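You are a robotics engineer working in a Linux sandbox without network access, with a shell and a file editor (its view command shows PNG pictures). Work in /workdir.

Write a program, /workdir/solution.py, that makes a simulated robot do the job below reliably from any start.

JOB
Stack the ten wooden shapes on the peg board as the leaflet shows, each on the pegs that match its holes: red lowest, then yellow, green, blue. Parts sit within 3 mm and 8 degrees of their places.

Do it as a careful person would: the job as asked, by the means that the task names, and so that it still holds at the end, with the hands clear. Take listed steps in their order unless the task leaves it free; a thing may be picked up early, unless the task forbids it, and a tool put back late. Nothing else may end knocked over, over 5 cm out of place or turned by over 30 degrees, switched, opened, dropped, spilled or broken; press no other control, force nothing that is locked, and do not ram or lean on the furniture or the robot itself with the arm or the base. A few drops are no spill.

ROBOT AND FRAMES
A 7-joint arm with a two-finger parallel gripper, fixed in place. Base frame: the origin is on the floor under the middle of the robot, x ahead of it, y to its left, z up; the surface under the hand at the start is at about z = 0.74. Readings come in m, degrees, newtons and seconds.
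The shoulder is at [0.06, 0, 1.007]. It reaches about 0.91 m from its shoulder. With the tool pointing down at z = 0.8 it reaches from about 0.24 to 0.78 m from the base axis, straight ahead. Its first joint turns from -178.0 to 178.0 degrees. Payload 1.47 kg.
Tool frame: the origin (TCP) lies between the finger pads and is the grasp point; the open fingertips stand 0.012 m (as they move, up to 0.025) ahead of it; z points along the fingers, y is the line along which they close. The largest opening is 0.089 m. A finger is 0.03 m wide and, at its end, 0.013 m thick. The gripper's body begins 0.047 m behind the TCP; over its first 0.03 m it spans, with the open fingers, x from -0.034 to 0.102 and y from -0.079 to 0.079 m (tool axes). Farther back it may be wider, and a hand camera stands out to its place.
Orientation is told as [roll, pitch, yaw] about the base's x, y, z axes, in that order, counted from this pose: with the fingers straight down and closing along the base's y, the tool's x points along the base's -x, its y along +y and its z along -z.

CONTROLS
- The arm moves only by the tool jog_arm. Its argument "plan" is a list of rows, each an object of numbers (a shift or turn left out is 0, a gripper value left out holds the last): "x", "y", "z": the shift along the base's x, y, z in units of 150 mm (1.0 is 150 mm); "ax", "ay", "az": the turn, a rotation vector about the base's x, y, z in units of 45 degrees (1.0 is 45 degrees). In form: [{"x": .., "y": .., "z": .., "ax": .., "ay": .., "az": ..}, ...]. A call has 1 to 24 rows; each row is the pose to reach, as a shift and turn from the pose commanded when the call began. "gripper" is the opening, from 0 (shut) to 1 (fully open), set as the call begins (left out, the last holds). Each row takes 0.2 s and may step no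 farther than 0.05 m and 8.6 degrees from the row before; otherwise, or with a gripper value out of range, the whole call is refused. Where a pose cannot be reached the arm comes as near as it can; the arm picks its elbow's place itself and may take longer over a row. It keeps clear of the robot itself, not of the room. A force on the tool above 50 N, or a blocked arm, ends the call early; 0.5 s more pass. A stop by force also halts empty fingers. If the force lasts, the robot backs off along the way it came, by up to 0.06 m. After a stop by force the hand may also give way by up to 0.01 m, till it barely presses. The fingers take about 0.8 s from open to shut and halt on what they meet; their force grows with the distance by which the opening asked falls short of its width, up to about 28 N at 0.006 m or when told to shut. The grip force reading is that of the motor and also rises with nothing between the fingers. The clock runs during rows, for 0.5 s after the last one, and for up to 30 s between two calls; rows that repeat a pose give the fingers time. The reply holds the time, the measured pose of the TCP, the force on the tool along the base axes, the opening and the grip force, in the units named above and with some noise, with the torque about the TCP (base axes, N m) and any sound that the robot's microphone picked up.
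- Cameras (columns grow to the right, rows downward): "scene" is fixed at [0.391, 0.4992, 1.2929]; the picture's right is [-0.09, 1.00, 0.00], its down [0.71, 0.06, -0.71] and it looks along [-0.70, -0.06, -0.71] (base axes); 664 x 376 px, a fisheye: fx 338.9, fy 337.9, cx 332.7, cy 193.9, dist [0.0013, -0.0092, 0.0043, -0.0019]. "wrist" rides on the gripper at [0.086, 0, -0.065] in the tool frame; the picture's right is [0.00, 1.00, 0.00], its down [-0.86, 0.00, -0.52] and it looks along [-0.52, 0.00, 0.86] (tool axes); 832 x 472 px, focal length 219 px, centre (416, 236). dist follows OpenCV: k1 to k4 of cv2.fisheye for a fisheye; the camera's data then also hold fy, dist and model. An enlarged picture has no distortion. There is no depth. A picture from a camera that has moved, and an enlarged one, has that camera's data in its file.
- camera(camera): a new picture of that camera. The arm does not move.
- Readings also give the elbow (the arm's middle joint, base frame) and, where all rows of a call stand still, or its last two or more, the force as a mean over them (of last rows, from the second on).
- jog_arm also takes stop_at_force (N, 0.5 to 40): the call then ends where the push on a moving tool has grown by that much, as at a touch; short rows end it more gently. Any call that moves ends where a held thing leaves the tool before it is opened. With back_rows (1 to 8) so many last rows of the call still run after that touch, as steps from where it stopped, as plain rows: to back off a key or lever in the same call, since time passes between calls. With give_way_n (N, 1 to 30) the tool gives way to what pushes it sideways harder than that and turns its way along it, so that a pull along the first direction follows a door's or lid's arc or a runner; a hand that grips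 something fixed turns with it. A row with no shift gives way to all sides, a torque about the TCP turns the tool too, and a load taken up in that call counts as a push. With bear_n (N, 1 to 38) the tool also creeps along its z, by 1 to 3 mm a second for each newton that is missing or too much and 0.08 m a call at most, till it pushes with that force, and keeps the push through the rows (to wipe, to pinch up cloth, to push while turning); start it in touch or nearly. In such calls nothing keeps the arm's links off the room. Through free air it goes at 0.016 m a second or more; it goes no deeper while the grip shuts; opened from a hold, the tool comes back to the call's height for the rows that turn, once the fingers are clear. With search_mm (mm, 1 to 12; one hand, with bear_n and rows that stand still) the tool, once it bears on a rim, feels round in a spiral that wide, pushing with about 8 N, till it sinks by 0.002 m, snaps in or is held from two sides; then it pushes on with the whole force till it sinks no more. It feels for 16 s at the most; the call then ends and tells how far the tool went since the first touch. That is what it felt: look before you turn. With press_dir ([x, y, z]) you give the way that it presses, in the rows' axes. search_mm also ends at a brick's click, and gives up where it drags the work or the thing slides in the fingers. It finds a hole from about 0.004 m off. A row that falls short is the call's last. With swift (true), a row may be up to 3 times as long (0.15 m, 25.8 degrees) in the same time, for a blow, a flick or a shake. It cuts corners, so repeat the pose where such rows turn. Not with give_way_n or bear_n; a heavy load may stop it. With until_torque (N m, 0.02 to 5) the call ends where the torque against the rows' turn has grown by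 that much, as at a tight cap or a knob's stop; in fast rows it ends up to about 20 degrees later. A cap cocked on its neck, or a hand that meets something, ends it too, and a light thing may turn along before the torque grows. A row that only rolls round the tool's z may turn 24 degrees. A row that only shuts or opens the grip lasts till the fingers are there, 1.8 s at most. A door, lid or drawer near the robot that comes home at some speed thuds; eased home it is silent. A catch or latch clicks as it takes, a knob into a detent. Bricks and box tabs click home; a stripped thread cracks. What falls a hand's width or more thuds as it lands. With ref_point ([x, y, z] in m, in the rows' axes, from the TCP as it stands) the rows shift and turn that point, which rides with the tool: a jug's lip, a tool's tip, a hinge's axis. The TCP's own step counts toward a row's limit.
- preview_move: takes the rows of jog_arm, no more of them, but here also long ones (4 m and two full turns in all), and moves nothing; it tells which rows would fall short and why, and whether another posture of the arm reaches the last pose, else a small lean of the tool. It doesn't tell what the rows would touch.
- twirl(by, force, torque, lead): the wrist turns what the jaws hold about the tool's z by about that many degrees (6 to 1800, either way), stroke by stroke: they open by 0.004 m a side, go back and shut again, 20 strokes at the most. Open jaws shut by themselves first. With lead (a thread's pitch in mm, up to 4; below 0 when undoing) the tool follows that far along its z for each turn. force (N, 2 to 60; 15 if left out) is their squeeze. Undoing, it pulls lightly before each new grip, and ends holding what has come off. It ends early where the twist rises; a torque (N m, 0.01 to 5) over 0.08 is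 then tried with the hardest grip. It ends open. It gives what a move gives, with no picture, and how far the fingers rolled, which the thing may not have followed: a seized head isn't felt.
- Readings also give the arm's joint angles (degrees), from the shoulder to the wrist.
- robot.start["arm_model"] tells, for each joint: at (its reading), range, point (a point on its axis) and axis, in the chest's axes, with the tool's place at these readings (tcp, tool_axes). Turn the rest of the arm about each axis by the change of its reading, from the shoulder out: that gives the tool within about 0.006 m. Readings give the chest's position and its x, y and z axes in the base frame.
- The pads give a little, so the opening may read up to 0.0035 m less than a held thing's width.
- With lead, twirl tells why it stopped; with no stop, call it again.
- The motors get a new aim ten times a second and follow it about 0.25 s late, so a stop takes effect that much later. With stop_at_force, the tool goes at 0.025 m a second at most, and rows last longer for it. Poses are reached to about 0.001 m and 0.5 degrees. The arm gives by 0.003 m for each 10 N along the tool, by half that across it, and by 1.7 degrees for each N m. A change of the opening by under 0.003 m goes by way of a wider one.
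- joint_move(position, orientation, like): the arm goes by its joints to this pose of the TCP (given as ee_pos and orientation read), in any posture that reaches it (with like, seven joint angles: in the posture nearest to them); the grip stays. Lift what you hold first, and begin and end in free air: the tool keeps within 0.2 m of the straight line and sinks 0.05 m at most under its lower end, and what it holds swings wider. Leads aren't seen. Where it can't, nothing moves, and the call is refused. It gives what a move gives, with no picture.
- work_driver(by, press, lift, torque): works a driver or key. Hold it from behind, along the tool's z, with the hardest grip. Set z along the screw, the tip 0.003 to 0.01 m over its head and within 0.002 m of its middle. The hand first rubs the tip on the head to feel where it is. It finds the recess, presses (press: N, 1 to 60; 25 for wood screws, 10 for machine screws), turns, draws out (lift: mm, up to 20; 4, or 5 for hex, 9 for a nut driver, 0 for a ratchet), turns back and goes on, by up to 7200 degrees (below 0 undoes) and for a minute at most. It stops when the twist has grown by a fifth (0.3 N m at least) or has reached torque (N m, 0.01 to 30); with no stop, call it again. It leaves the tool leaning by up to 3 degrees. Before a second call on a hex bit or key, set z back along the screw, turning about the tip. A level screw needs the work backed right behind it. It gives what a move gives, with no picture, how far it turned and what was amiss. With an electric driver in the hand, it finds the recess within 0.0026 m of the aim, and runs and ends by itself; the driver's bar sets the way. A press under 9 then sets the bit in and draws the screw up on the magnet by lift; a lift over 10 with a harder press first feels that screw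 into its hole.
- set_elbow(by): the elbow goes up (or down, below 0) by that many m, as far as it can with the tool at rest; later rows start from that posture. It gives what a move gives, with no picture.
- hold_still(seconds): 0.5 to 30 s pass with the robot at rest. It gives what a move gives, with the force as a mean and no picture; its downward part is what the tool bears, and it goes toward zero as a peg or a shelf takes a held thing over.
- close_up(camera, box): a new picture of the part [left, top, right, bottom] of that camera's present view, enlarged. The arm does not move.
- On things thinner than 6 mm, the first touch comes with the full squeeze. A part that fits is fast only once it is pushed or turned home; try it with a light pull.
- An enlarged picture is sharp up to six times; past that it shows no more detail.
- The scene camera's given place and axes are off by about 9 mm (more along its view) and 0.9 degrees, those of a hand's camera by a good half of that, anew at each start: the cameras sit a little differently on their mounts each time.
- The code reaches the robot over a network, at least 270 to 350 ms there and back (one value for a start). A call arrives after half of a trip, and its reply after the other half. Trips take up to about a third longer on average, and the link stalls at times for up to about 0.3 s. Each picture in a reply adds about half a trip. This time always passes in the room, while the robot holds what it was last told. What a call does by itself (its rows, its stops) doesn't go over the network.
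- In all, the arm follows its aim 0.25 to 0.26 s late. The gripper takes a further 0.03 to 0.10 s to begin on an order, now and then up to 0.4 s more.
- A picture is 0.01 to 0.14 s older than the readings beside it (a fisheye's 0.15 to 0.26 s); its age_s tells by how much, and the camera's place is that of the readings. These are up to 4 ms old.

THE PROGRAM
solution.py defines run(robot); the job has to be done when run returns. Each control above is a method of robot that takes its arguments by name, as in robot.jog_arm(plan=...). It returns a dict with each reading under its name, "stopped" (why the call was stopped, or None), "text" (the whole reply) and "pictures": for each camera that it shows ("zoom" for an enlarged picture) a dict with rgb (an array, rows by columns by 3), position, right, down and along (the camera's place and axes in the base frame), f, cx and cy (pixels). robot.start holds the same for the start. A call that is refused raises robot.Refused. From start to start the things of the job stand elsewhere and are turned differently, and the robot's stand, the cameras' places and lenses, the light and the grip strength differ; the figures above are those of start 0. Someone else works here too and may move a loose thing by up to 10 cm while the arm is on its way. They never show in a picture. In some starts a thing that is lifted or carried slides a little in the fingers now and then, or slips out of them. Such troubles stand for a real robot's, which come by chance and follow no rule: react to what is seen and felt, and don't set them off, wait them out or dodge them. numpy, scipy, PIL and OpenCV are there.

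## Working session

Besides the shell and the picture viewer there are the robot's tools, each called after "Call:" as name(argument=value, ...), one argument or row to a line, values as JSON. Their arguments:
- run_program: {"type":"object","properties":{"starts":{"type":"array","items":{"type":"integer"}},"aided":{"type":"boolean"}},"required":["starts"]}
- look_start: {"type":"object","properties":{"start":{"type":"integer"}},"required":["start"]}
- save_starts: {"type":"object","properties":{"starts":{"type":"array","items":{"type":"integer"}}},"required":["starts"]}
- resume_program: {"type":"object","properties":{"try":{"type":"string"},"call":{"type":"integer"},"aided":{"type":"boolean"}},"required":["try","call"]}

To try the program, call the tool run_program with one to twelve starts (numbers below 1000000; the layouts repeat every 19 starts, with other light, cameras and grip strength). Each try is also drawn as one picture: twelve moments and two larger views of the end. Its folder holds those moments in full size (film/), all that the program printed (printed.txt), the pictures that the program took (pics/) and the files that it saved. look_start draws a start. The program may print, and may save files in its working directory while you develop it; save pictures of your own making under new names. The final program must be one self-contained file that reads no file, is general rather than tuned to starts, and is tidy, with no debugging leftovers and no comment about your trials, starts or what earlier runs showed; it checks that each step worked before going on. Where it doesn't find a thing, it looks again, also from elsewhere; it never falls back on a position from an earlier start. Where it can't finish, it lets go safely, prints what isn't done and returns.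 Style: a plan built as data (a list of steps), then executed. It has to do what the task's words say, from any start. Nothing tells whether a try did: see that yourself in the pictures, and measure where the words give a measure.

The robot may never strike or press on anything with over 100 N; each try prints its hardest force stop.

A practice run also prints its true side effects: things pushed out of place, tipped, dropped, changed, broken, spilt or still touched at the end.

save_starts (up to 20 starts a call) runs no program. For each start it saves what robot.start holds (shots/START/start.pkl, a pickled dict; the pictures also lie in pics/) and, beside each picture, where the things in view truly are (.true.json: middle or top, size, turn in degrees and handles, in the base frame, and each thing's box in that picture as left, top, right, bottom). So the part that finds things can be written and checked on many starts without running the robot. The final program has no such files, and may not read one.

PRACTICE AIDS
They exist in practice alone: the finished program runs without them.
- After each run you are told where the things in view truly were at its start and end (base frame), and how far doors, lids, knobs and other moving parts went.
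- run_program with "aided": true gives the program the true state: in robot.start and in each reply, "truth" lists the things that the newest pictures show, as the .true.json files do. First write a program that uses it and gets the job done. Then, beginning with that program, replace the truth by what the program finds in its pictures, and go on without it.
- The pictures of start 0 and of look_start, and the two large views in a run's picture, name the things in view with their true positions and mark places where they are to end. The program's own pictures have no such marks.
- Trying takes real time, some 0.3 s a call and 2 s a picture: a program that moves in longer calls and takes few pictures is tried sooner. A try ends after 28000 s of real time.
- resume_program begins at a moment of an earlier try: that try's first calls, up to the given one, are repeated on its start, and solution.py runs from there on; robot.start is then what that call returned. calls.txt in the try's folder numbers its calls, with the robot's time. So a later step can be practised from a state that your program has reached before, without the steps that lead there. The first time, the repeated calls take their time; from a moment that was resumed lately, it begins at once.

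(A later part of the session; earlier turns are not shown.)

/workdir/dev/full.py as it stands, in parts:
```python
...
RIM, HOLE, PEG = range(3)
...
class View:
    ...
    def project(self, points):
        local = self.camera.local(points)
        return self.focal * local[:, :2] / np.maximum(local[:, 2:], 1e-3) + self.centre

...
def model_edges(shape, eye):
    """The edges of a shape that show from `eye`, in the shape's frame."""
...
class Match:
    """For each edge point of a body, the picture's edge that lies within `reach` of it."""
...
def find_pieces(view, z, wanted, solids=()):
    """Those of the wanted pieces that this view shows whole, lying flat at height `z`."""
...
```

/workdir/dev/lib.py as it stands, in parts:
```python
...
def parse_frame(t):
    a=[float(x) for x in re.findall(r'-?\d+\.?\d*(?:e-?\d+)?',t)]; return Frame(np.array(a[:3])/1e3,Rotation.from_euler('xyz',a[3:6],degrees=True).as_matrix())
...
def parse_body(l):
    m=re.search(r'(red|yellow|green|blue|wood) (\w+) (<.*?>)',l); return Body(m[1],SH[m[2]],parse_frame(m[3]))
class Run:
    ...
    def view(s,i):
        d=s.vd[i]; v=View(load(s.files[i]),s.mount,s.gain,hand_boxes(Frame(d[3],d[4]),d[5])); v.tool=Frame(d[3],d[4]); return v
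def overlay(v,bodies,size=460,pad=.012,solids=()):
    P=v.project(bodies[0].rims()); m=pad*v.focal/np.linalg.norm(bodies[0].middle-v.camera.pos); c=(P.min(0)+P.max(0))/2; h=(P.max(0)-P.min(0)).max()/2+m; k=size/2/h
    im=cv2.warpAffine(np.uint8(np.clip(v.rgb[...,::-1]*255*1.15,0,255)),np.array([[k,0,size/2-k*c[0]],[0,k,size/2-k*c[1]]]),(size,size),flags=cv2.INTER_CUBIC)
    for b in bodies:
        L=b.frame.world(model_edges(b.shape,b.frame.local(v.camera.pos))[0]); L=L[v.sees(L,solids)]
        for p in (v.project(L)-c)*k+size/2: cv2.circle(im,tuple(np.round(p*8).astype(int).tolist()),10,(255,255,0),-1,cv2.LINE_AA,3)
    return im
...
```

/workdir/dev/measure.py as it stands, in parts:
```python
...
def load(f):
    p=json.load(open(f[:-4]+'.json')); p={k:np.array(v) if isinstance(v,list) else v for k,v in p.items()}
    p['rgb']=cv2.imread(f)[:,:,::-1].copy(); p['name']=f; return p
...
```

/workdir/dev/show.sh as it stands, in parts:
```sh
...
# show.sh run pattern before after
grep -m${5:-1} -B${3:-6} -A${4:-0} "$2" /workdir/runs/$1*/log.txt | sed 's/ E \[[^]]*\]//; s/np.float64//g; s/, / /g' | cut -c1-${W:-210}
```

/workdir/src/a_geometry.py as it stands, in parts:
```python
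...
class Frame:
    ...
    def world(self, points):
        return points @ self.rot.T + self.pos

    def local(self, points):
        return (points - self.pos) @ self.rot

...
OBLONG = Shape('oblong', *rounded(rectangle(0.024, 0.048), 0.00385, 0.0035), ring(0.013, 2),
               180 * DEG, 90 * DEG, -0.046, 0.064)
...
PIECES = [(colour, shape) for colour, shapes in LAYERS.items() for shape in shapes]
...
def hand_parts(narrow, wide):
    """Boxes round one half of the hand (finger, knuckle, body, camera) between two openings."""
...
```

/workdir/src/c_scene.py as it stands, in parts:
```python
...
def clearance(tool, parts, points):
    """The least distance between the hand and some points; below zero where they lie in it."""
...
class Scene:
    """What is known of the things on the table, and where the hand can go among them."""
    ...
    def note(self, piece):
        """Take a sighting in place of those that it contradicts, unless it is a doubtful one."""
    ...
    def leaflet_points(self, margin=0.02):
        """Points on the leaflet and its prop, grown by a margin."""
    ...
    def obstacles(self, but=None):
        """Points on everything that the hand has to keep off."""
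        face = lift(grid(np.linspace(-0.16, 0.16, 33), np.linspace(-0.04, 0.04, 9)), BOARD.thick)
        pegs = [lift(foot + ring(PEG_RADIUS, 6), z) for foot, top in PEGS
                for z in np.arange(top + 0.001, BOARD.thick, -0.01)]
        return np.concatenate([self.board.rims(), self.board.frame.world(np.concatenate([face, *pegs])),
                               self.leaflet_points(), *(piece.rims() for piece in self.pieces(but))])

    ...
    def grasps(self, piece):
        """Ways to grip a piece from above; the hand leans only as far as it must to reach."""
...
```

```bash
cd /workdir/dev && cat > t.py <<'E'
from lib import *
r=Run('010_start22')
b=parse_body([l for l in r.log if l.startswith('  board')][0])
idx=[i for i,d in enumerate(r.vd) if abs(d[2]-285)<3]
print(idx[:5])
v=r.view(idx[0])
im=np.uint8(np.clip(v.rgb[...,::-1]*255,0,255)); im=cv2.resize(im,None,fx=1.8,fy=1.8,interpolation=cv2.INTER_CUBIC)
m=Match(v,b,0.001,[],(RIM,PEG))
cols=model_edges(b.shape,b.frame.local(v.camera.pos))
P=(v.project(b.frame.world(cols[0]))+.5)*1.8-.5
for p,s,a in zip(P,m.seen,m.agrees):
    if s: cv2.circle(im,tuple(np.round(p*8).astype(int).tolist()),10,(0,255,0) if a else (0,0,255),-1,cv2.LINE_AA,3)
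cv2.imwrite('dev/a.png',im)
E
python3 t.py
```

```text
[9, 16, 23, 30, 37]
```

View /workdir/dev/a.png

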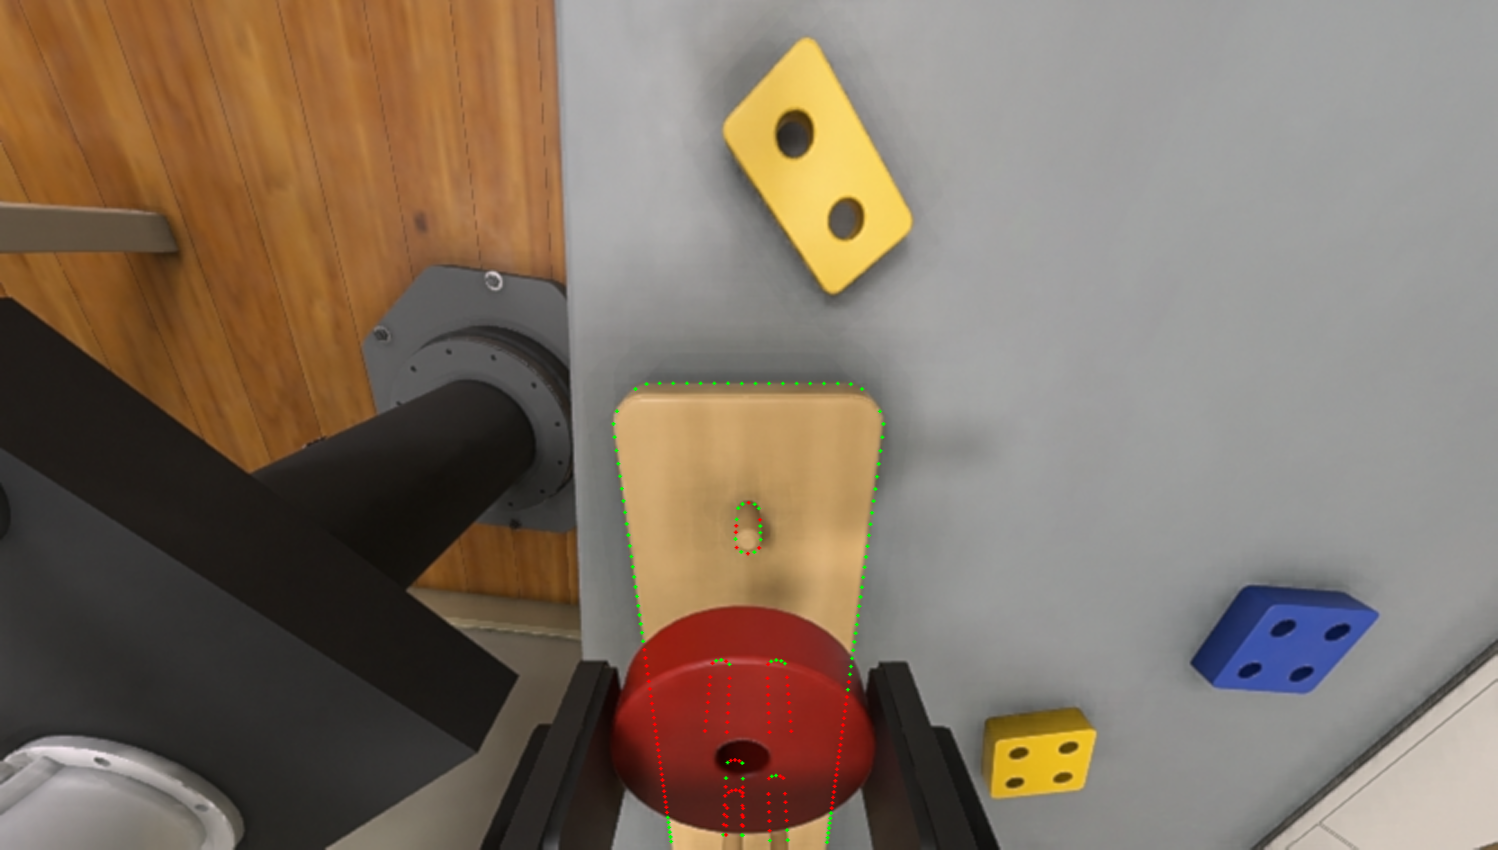

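```bash
cd /workdir && grep -B2 -A3 "\[0.82, 0.45\]\|\[0.38, 0.94\]" runs/010_start*/log.txt | cut -c1-250 | sed 's/np.float64//g'; grep -n "leaflet\|SETBACK\|FAILED" runs/010_start29/log.txt | cut -c1-200; grep -B12 -m1 "no way to grip" runs/010_start29/log.txt | cut -c1-250
```

```text
runs/010_start22/log.txt-   jog 725.2 8 {} <[255.3, 339.4, 883.7] [180.0, 0.0, 22.0]> err [-0.8, -0.1, -1.3] 0.1 F [0.1, 0.1, -0.3] w 0.0526 J [85, -9, -24, 140, -5, 48, 42] E [0.08, -0.0, 1.3]  
runs/010_start22/log.txt-  held green triangle <[253.6, 344.7, 858.5] [0.5, -0.2, 82.2]> s=0.95 [0.96, 0.94] in hand <[0.4, -5.6, 25.2] [-179.5, 0.2, -60.2]> change [0.4356, 0.5638, -0.0191] 0.6
runs/010_start22/log.txt:  board wood board <[224.7, 367.7, 740.0] [0.0, -0.0, -38.1]> s=0.38 [0.38, 0.94] moved <[1.1, -0.3, -0.0] [0.0, -0.0, 0.0]>
runs/010_start22/log.txt-  board wood board <[223.8, 366.8, 740.0] [0.0, -0.0, -37.4]> s=0.63 [0.63, 0.84] moved <[1.0, -1.6, -0.0] [-0.0, -0.0, 0.6]>
runs/010_start22/log.txt-  place <[255.5, 338.5, 819.3] [179.6, -0.3, 22.3]> 0.0007 0.026
runs/010_start22/log.txt-   jog 727.7 1 {} <[255.0, 338.1, 885.1] [179.7, -0.3, 22.4]> err [-0.5, -0.4, 0.1] 0.2 F [0.1, -0.4, 0.0] w 0.0526 J [85, -9, -24, 141, -6, 48, 42] E [0.08, -0.0, 1.31]  
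--
runs/010_start26/log.txt-   jog 142.4 1 {'gripper': 0.7202247191011236} <[356.1, 136.7, 788.5] [-179.9, 0.0, 79.3]> err [-0.2, 0.0, 0.1] 0.1 F [-0.2, 0.5, 0.8] w 0.0646 J [38, -6, -14, 158, -3, 28, -52] E [0.08, 0.0, 1.3]  
runs/010_start26/log.txt-   jog 144.7 7 {} <[356.8, 137.2, 886.2] [180.0, 0.0, 79.3]> err [0.6, 0.5, 1.3] 0.0 F [0.7, 0.3, -1.2] w 0.0646 J [36, -22, -12, 152, -6, 49, -50] E [0.02, -0.05, 1.3]  
runs/010_start26/log.txt:  board wood board <[380.2, 259.4, 739.9] [0.0, -0.0, 79.4]> s=0.45 [0.82, 0.45] moved <[0.4, -0.1, -0.0] [-0.0, -0.0, -0.0]>
runs/010_start26/log.txt-  seated red circle <[356.5, 135.5, 762.6] [-0.5, 0.3, 79.4]> s=0.98 [0.98] <[-0.1, 0.6, 0.7] [-0.5, 0.3, -0.0]>
runs/010_start26/log.txt-STEP stack the red oblong 144.7 38
runs/010_start26/log.txt-   jog 149.1 13 {} <[517.7, -242.9, 884.7] [180.0, -0.1, 114.2]> err [1.7, 1.9, -0.2] 0.2 F [0.8, 0.3, -0.7] w 0.0646 J [8, 18, -39, 113, 14, 54, -152] E [0.19, -0.01, 1.27]  
17:STEP locate the board, the shapes and the leaflet 27.7 14
18:leaflet 0.2534 <[388.1, 758.9, 740.1] [0.0, 0.0, -45.3]>
156:SETBACK yellow oblong there is no way to grip it
158:SETBACK yellow oblong there is no way to grip it
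160:SETBACK yellow oblong there is no way to grip it
162:SETBACK yellow oblong there is no way to grip it
164:SETBACK yellow oblong there is no way to grip it
166:SETBACK yellow oblong there is no way to grip it
168:SETBACK yellow oblong there is no way to grip it
169:FAILED stack the yellow oblong (every attempt failed)
180:SETBACK yellow triangle the fingers did not close on it
   jog 230.1 1 {'stop_at_force': 6} <[307.2, 399.2, 877.7] [-179.6, 0.2, 135.7]> err [0.5, -0.4, -1.2] 0.4 F [0.1, -0.4, -0.1] w 0.0518 J [31, 8, 28, 124, -5, 50, -74] E [0.12, 0.06, 1.29]  
   jog 231.1 1 {'stop_at_force': 6} <[306.3, 399.3, 875.2] [179.9, 0.0, 135.7]> err [-0.4, -0.3, 0.3] 0.2 F [0.3, -0.1, -0.7] w 0.0518 J [31, 8, 28, 125, -5, 48, -74] E [0.12, 0.07, 1.29]  
  entry red square [0.1255, -0.5806]
   jog 233.3 7 {'stop_at_force': 10} <[306.5, 399.1, 863.1] [179.9, 0.0, 135.7]> err [0.2, -0.2, 0.2] 0.0 F [-0.2, 0.0, -0.8] w 0.0518 J [31, 9, 28, 126, -6, 46, -73] E [0.12, 0.07, 1.29]  
  entered red square [-0.1659, -0.5603]
   jog 236.8 13 {'stop_at_force': 10} <[305.9, 399.2, 799.3] [180.0, -0.3, 135.8]> err [-0.5, -0.0, 0.7] 0.3 F [0.9, 0.7, -0.7] w 0.0518 J [33, 17, 26, 128, -12, 37, -69] E [0.16, 0.09, 1.27]  
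  lowered red square [0.288, -0.7825, -1.3591] 0.7
   jog 238.1 1 {'gripper': 0.7168539325842697} <[305.9, 399.2, 799.3] [180.0, -0.3, 135.8]> err [-0.3, -0.0, 0.5] 0.3 F [-0.5, 0.3, 0.0] w 0.0638 J [33, 17, 26, 128, -12, 37, -69] E [0.16, 0.09, 1.27]  
   jog 240.1 6 {} <[305.5, 399.1, 885.4] [179.9, -0.3, 135.8]> err [-0.6, -0.1, 0.3] 0.3 F [-0.7, 0.3, 0.6] w 0.0638 J [30, 6, 29, 125, -4, 50, -75] E [0.11, 0.06, 1.29]  
  board wood board <[216.5, 486.7, 740.1] [-0.0, 0.0, -44.3]> s=0.92 [0.92, 0.96] moved <[-0.2, -0.3, -0.0] [0.0, 0.0, -0.0]>
  seated red square <[306.7, 398.2, 761.9] [0.3, -1.0, -44.2]> s=1.00 [1.0] <[0.4, -0.4, -0.2] [0.3, -1.0, 0.1]>
STEP stack the yellow oblong 240.1 39
SETBACK yellow oblong there is no way to grip it
```

```bash
cd /workdir && ls runs/010_start29 runs/010_start29/film | head -30; ls shots | tr '\n' ' '; python3 - <<'E'
import json,glob
f=glob.glob('/workdir/shots/10/**/*wrist*.true.json',recursive=True)+glob.glob('/workdir/shots/10/**/*scene*.true.json',recursive=True)
for x in f:
    d=json.load(open(x)); 
    for t in (d if isinstance(d,list) else d.get('things',d)): print(t)
    print()
E
```

```text
runs/010_start29:
calls.txt
dump.pkl
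film
film.png
log.txt
pics
printed.txt
solution.py

runs/010_start29/film:
00_0s.png
01_28s.png
02_65s.png
03_96s.png
04_123s.png
05_156s.png
06_189s.png
07_237s.png
08_298s.png
09_376s.png
10_443s.png
11_523s.png
0 1 10 11 12 13 14 15 16 17 18 2 3 4 5 6 7 8 9 {'name': 'peg board', 'centre': [0.215, 0.487, 0.788], 'size': [0.34, 0.096, 0.096], 'yaw': -44.0, 'tilt': 0, 'foot_top_z': [0.74, 0.836], 'box': [348, 0, 613, 221]}
{'name': 'wooden circle', 'centre': [-0.062, 0.71, 0.748], 'size': [0.052, 0.052, 0.016], 'yaw': -161.0, 'tilt': 0, 'foot_top_z': [0.74, 0.756]}
{'name': 'wooden oblong', 'centre': [0.285, 0.279, 0.748], 'size': [0.032, 0.056, 0.016], 'yaw': -89.0, 'tilt': 0, 'foot_top_z': [0.74, 0.756], 'box': [288, 145, 323, 188]}
{'name': 'wooden oblong', 'centre': [0.477, 0.577, 0.748], 'size': [0.032, 0.056, 0.016], 'yaw': 164.0, 'tilt': 0, 'foot_top_z': [0.74, 0.756], 'box': [475, 258, 510, 282]}
{'name': 'wooden triangle', 'centre': [0.455, 0.149, 0.748], 'size': [0.058, 0.053, 0.016], 'yaw': 82.0, 'tilt': 0, 'foot_top_z': [0.74, 0.756], 'box': [243, 248, 280, 277]}
{'name': 'wooden triangle', 'centre': [0.296, 0.693, 0.748], 'size': [0.058, 0.053, 0.016], 'yaw': -130.0, 'tilt': 0, 'foot_top_z': [0.74, 0.756], 'box': [573, 145, 623, 189]}
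{'name': 'wooden triangle', 'centre': [0.508, 0.236, 0.748], 'size': [0.058, 0.053, 0.016], 'yaw': -37.0, 'tilt': 0, 'foot_top_z': [0.74, 0.756], 'box': [295, 267, 328, 293]}
{'name': 'wooden square', 'centre': [0.316, 0.558, 0.748], 'size': [0.052, 0.052, 0.016], 'yaw': 67.0, 'tilt': 0, 'foot_top_z': [0.74, 0.756], 'box': [473, 163, 523, 208]}
{'name': 'wooden square', 'centre': [0.579, 0.476, 0.748], 'size': [0.052, 0.052, 0.016], 'yaw': 115.0, 'tilt': 0, 'foot_top_z': [0.74, 0.756], 'box': [420, 294, 451, 322]}
{'name': 'wooden square', 'centre': [0.403, 0.281, 0.748], 'size': [0.052, 0.052, 0.016], 'yaw': -109.0, 'tilt': 0, 'foot_top_z': [0.74, 0.756], 'box': [307, 218, 344, 255]}
{'name': 'wooden square', 'centre': [0.497, 0.396, 0.748], 'size': [0.052, 0.052, 0.016], 'yaw': -47.0, 'tilt': 0, 'foot_top_z': [0.74, 0.756], 'box': [377, 262, 414, 295]}
{'name': 'shape stacker leaflet', 'centre': [0.454, 0.822, 0.873], 'size': [0.42, 0.193, 0.265], 'yaw': -45.0, 'tilt': 0, 'foot_top_z': [0.74, 1.005], 'box': [501, 126, 832, 472]}

{'name': 'peg board', 'centre': [0.215, 0.487, 0.788], 'size': [0.34, 0.096, 0.096], 'yaw': -44.0, 'tilt': 0, 'foot_top_z': [0.74, 0.836], 'box': [280, 152, 360, 353]}
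{'name': 'wooden circle', 'centre': [-0.062, 0.71, 0.748], 'size': [0.052, 0.052, 0.016], 'yaw': -161.0, 'tilt': 0, 'foot_top_z': [0.74, 0.756], 'box': [349, 442, 387, 476]}
{'name': 'wooden oblong', 'centre': [0.285, 0.279, 0.748], 'size': [0.032, 0.056, 0.016], 'yaw': -89.0, 'tilt': 0, 'foot_top_z': [0.74, 0.756], 'box': [339, 141, 370, 167]}
{'name': 'wooden oblong', 'centre': [0.477, 0.577, 0.748], 'size': [0.032, 0.056, 0.016], 'yaw': 164.0, 'tilt': 0, 'foot_top_z': [0.74, 0.756], 'box': [167, 190, 198, 218]}
{'name': 'wooden triangle', 'centre': [0.455, 0.149, 0.748], 'size': [0.058, 0.053, 0.016], 'yaw': 82.0, 'tilt': 0, 'foot_top_z': [0.74, 0.756], 'box': [314, 81, 336, 96]}
{'name': 'wooden triangle', 'centre': [0.296, 0.693, 0.748], 'size': [0.058, 0.053, 0.016], 'yaw': -130.0, 'tilt': 0, 'foot_top_z': [0.74, 0.756], 'box': [180, 291, 219, 328]}
{'name': 'wooden triangle', 'centre': [0.508, 0.236, 0.748], 'size': [0.058, 0.053, 0.016], 'yaw': -37.0, 'tilt': 0, 'foot_top_z': [0.74, 0.756], 'box': [277, 86, 301, 106]}
{'name': 'wooden square', 'centre': [0.316, 0.558, 0.748], 'size': [0.052, 0.052, 0.016], 'yaw': 67.0, 'tilt': 0, 'foot_top_z': [0.74, 0.756], 'box': [226, 226, 265, 266]}
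{'name': 'wooden square', 'centre': [0.579, 0.476, 0.748], 'size': [0.052, 0.052, 0.016], 'yaw': 115.0, 'tilt': 0, 'foot_top_z': [0.74, 0.756], 'box': [176, 133, 207, 160]}
{'name': 'wooden square', 'centre': [0.403, 0.281, 0.748], 'size': [0.052, 0.052, 0.016], 'yaw': -109.0, 'tilt': 0, 'foot_top_z': [0.74, 0.756], 'box': [292, 114, 325, 142]}
{'name': 'wooden square', 'centre': [0.497, 0.396, 0.748], 'size': [0.052, 0.052, 0.016], 'yaw': -47.0, 'tilt': 0, 'foot_top_z': [0.74, 0.756], 'box': [228, 128, 253, 153]}
{'name': 'shape stacker leaflet', 'centre': [0.454, 0.822, 0.873], 'size': [0.42, 0.193, 0.265], 'yaw': -45.0, 'tilt': 0, 'foot_top_z': [0.74, 1.005], 'box': [-46, 108, 202, 484]}
```

```bash
cd /workdir/dev && grep "see" ../runs/010_start29/log.txt | cut -c1-250 | sed -n 1,24p; cat > t.py <<'E'
from lib import *
r=Run('010_start29')
s=Scene(); s.table=r.table
s.leaflet=parse_frame('<[388.1, 758.9, 740.1] [0.0, 0.0, -45.3]>')
s.board=parse_body('wood board <[216.5, 486.7, 740.1] [-0.0, 0.0, -44.3]>')
for i in range(7):
    for p in find_pieces(r.view(i),s.table,PIECES): s.note(p)
p=s.loose['yellow',OBLONG]; print(p)
pts=s.obstacles(but=p.key)
for g,c in s.grasps(p):
    parts=hand_parts(g.width,g.opening)
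    print(g.tool, round(c,2), round(clearance(g.tool,parts,pts)*1e3,1), [round(clearance(g.tool,parts[i:i+1],s.leaflet_points())*1e3,1) for i in range(5)])
E
python3 t.py
```

```text
  see ['rc 0.92 -0.060,0.701', 'ro 0.87 0.277,0.279', 'yo 0.83 0.463,0.569', 'gt 0.81 0.489,0.232', 'gs 0.79 0.391,0.281', 'bs 0.78 0.482,0.392', 'ys 0.78 0.560,0.469']
  see ['rc 0.92 -0.055,0.709', 'yo 0.91 0.477,0.577', 'ro 0.89 0.288,0.286', 'yt 0.88 0.294,0.696', 'rs 0.87 0.318,0.559', 'bs 0.85 0.496,0.399', 'ys 0.84 0.576,0.478']
  see ['yo 0.90 0.479,0.576', 'yt 0.89 0.296,0.694', 'gt 0.88 0.505,0.235', 'ro 0.87 0.292,0.283', 'rs 0.87 0.321,0.557', 'bs 0.86 0.499,0.396', 'ys 0.86 0.579,0.476', 'gs 0.84 0.406,0.284']
  see ['rc 0.93 -0.061,0.710', 'yo 0.88 0.464,0.578', 'yt 0.87 0.285,0.695', 'rs 0.84 0.308,0.560', 'ys 0.83 0.561,0.480', 'bs 0.83 0.482,0.402']
  see ['ro 0.89 0.283,0.281', 'yo 0.88 0.468,0.567', 'rs 0.83 0.314,0.551', 'gt 0.82 0.493,0.235', 'bs 0.82 0.487,0.393', 'gs 0.81 0.396,0.283']
  see ['ro 0.88 0.286,0.285', 'bs 0.84 0.492,0.395', 'rt 0.83 0.454,0.159', 'gs 0.82 0.399,0.286', 'yo 0.77 -0.422,0.419']
  see ['yo 0.89 0.475,0.570', 'rc 0.87 -0.038,0.691', 'ro 0.86 0.288,0.281', 'bs 0.85 0.494,0.393', 'ys 0.84 0.575,0.471', 'gs 0.84 0.402,0.282']
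  see ['rc 0.94 -0.062,0.709', 'yo 0.93 0.478,0.576', 'ro 0.92 0.285,0.279', 'gt 0.90 0.504,0.230', 'yt 0.89 0.292,0.695', 'rs 0.89 0.316,0.557', 'bs 0.88 0.498,0.395', 'ys 0.86 0.579,0.475']
  see ['yo 0.91 0.477,0.576', 'gt 0.91 0.504,0.229', 'ro 0.91 0.285,0.278', 'yt 0.90 0.292,0.695', 'bs 0.89 0.498,0.394', 'rs 0.88 0.316,0.557', 'gs 0.88 0.403,0.280', 'ys 0.88 0.579,0.475']
  see ['rc 0.94 -0.062,0.709', 'yt 0.90 0.291,0.695', 'yo 0.90 0.477,0.576', 'rs 0.88 0.316,0.557', 'bs 0.87 0.497,0.394', 'ys 0.86 0.578,0.474']
  see ['ro 0.92 0.285,0.279', 'yo 0.91 0.477,0.576', 'rs 0.88 0.316,0.557', 'gs 0.87 0.402,0.280', 'bs 0.87 0.498,0.394', 'gt 0.86 0.504,0.229']
  see ['ro 0.91 0.285,0.279', 'gt 0.89 0.504,0.230', 'gs 0.88 0.403,0.280', 'rt 0.88 0.461,0.148', 'bs 0.88 0.498,0.394', 'yo 0.78 -0.446,0.416']
  see ['yo 0.92 0.477,0.576', 'ro 0.91 0.285,0.279', 'gs 0.89 0.403,0.280', 'bs 0.88 0.497,0.394', 'ys 0.87 0.579,0.474']
  see ['rc 0.94 -0.062,0.709']
  see []
  see ['rc 0.95 0.026,0.639', 'yt 0.89 0.291,0.696']
  see ['ro 0.90 0.285,0.279', 'rs 0.89 0.316,0.557']
  see ['rt 0.92 0.461,0.148', 'gt 0.89 0.504,0.230']
  see ['yo 0.91 0.477,0.576', 'rs 0.89 0.316,0.557', 'ys 0.88 0.579,0.475', 'bs 0.86 0.497,0.395']
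  see ['yo 0.90 0.477,0.576', 'gs 0.86 0.402,0.280', 'gt 0.86 0.504,0.230']
  see ['yo 0.90 0.477,0.576', 'gs 0.86 0.403,0.280', 'gt 0.85 0.504,0.230']
  see ['yo 0.90 0.477,0.576', 'gs 0.86 0.402,0.280', 'gt 0.85 0.504,0.230']
  see ['yo 0.90 0.477,0.576', 'gs 0.86 0.402,0.280', 'gt 0.85 0.504,0.230']
  see ['yo 0.90 0.477,0.576', 'gs 0.86 0.402,0.280', 'gt 0.85 0.504,0.230']
yellow oblong <[477.1, 576.0, 740.1] [0.0, 0.0, 162.8]> s=0.92 [1.0, 1.0]
<[481.2, 574.7, 767.2] [180.0, -12.0, -17.2]> 0.21 -9.3 [np.float64(-0.6), np.float64(0.1), np.float64(4.0), np.float64(-9.3), np.float64(0.9)]
<[481.2, 574.7, 767.2] [180.0, -12.0, -17.2]> 0.51 -9.3 [np.float64(-0.6), np.float64(2.4), np.float64(4.0), np.float64(-9.3), np.float64(0.9)]
<[480.8, 575.8, 770.0] [180.0, -12.0, -2.2]> 1.21 -10.1 [np.float64(-0.6), np.float64(7.3), np.float64(9.8), np.float64(-10.1), np.float64(-9.8)]
<[480.8, 575.8, 770.0] [180.0, -12.0, -2.2]> 1.51 -10.1 [np.float64(1.0), np.float64(6.4), np.float64(9.8), np.float64(-10.1), np.float64(-9.8)]
<[480.7, 576.8, 770.0] [180.0, -12.0, 12.8]> 1.21 -11.5 [np.float64(1.7), np.float64(15.6), np.float64(19.2), np.float64(-11.5), np.float64(-11.3)]
<[480.7, 576.8, 770.0] [180.0, -12.0, 12.8]> 1.51 -11.5 [np.float64(5.3), np.float64(16.7), np.float64(19.2), np.float64(-11.5), np.float64(-11.3)]
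<[480.4, 577.7, 770.0] [180.0, -12.0, 27.8]> 1.21 -7.5 [np.float64(11.7), np.float64(29.6), np.float64(33.7), np.float64(-6.5), np.float64(-7.5)]
<[480.4, 577.7, 770.0] [180.0, -12.0, 27.8]> 1.51 -7.5 [np.float64(13.1), np.float64(29.1), np.float64(33.7), np.float64(-6.5), np.float64(-7.5)]
<[479.8, 578.5, 770.0] [180.0, -12.0, 42.8]> 1.21 -1.1 [np.float64(22.0), np.float64(44.7), np.float64(50.0), np.float64(1.1), np.float64(-1.1)]
<[479.8, 578.5, 770.0] [180.0, -12.0, 42.8]> 1.51 -1.1 [np.float64(22.0), np.float64(43.5), np.float64(50.0), np.float64(1.1), np.float64(-1.1)]
<[479.1, 579.1, 770.0] [180.0, -12.0, 57.8]> 1.21 -6.8 [np.float64(15.1), np.float64(36.5), np.float64(43.0), np.float64(-4.9), np.float64(-6.8)]
<[479.1, 579.1, 770.0] [180.0, -12.0, 57.8]> 1.51 -6.8 [np.float64(16.3), np.float64(35.4), np.float64(43.0), np.float64(-4.9), np.float64(-6.8)]
<[478.2, 579.5, 770.0] [180.0, -12.0, 72.8]> 0.21 -9.7 [np.float64(11.9), np.float64(21.8), np.float64(28.1), np.float64(-9.7), np.float64(-9.5)]
<[478.2, 579.5, 770.0] [180.0, -12.0, 72.8]> 0.51 -9.7 [np.float64(12.3), np.float64(22.2), np.float64(28.1), np.float64(-9.7), np.float64(-9.5)]
<[477.2, 579.6, 770.0] [180.0, -12.0, 87.8]> 1.21 -11.8 [np.float64(2.8), np.float64(10.6), np.float64(12.1), np.float64(-11.8), np.float64(-9.1)]
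<[477.2, 579.6, 770.0] [180.0, -12.0, 87.8]> 1.51 -11.8 [np.float64(6.8), np.float64(12.9), np.float64(12.1), np.float64(-11.8), np.float64(-9.1)]
<[476.3, 579.6, 770.0] [180.0, -12.0, 102.8]> 1.21 -9.6 [np.float64(-0.8), np.float64(3.4), np.float64(5.0), np.float64(-9.6), np.float64(-6.5)]
<[476.3, 579.6, 770.0] [180.0, -12.0, 102.8]> 1.51 -9.6 [np.float64(1.8), np.float64(3.6), np.float64(5.0), np.float64(-9.6), np.float64(-6.5)]
<[475.4, 579.2, 770.0] [-180.0, -12.0, 117.8]> 1.21 -4.4 [np.float64(-1.7), np.float64(-1.0), np.float64(3.9), np.float64(-4.4), np.float64(4.5)]
<[475.4, 579.2, 770.0] [-180.0, -12.0, 117.8]> 1.51 -4.4 [np.float64(-0.7), np.float64(1.5), np.float64(3.9), np.float64(-4.4), np.float64(4.5)]
<[473.2, 580.1, 772.3] [-180.0, -20.0, 132.8]> 1.35 -3.0 [np.float64(-3.0), np.float64(-1.5), np.float64(3.4), np.float64(6.4), np.float64(19.1)]
<[473.2, 580.1, 772.3] [-180.0, -20.0, 132.8]> 1.65 -1.3 [np.float64(0.6), np.float64(-1.3), np.float64(3.4), np.float64(6.4), np.float64(19.1)]
```

```bash
cd /workdir/dev && cat > t.py <<'E'
from lib import *
r=Run('010_start29')
ims=[]
for i in range(7):
    v=r.view(i)
    for p in find_pieces(v,r.table,PIECES):
        if p.frame.pos[0]<-0.3: print(i,p); ims.append(overlay(v,[p],472,0.04)); full=np.uint8(np.clip(v.rgb[...,::-1]*255,0,255))
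cv2.imwrite('dev/a.png',np.hstack([full]+ims[:1]))
E
python3 t.py; cd ..; grep -h "see \[" runs/010*/log.txt | grep -o "'[a-z][a-z] 0\.7[0-9] [-0-9.,]*'" | sort | uniq | tr '\n' ' '
```

```text
5 yellow oblong <[-445.6, 416.2, 740.1] [0.0, -0.0, 91.3]> s=0.78 [0.67, 0.72]
'bs 0.78 0.153,0.468' 'bs 0.78 0.482,0.392' 'gs 0.76 0.682,0.228' 'gs 0.77 0.481,0.298' 'gs 0.78 0.538,0.314' 'gs 0.78 0.691,0.221' 'gs 0.79 0.391,0.281' 'gs 0.79 0.477,0.312' 'gs 0.79 0.490,0.310' 'gs 0.79 0.546,0.316' 'gt 0.77 0.645,0.100' 'gt 0.78 0.620,0.294' 'gt 0.79 0.629,0.288' 'rc 0.75 0.032,0.670' 'rc 0.76 0.033,0.670' 'rc 0.76 0.039,0.670' 'rc 0.77 0.025,0.678' 'yo 0.74 -0.497,0.429' 'yo 0.77 -0.382,0.412' 'yo 0.77 -0.422,0.419' 'yo 0.78 -0.392,0.408' 'yo 0.78 -0.446,0.416' 'yo 0.79 -0.462,0.446' 'ys 0.78 0.560,0.469' 'ys 0.79 0.493,0.327' 'yt 0.76 0.044,0.709' 'yt 0.77 0.122,0.601' 'yt 0.77 0.229,0.696' 'yt 0.78 0.038,0.721' 'yt 0.79 0.038,0.721' 'yt 0.79 0.117,0.612' 
```

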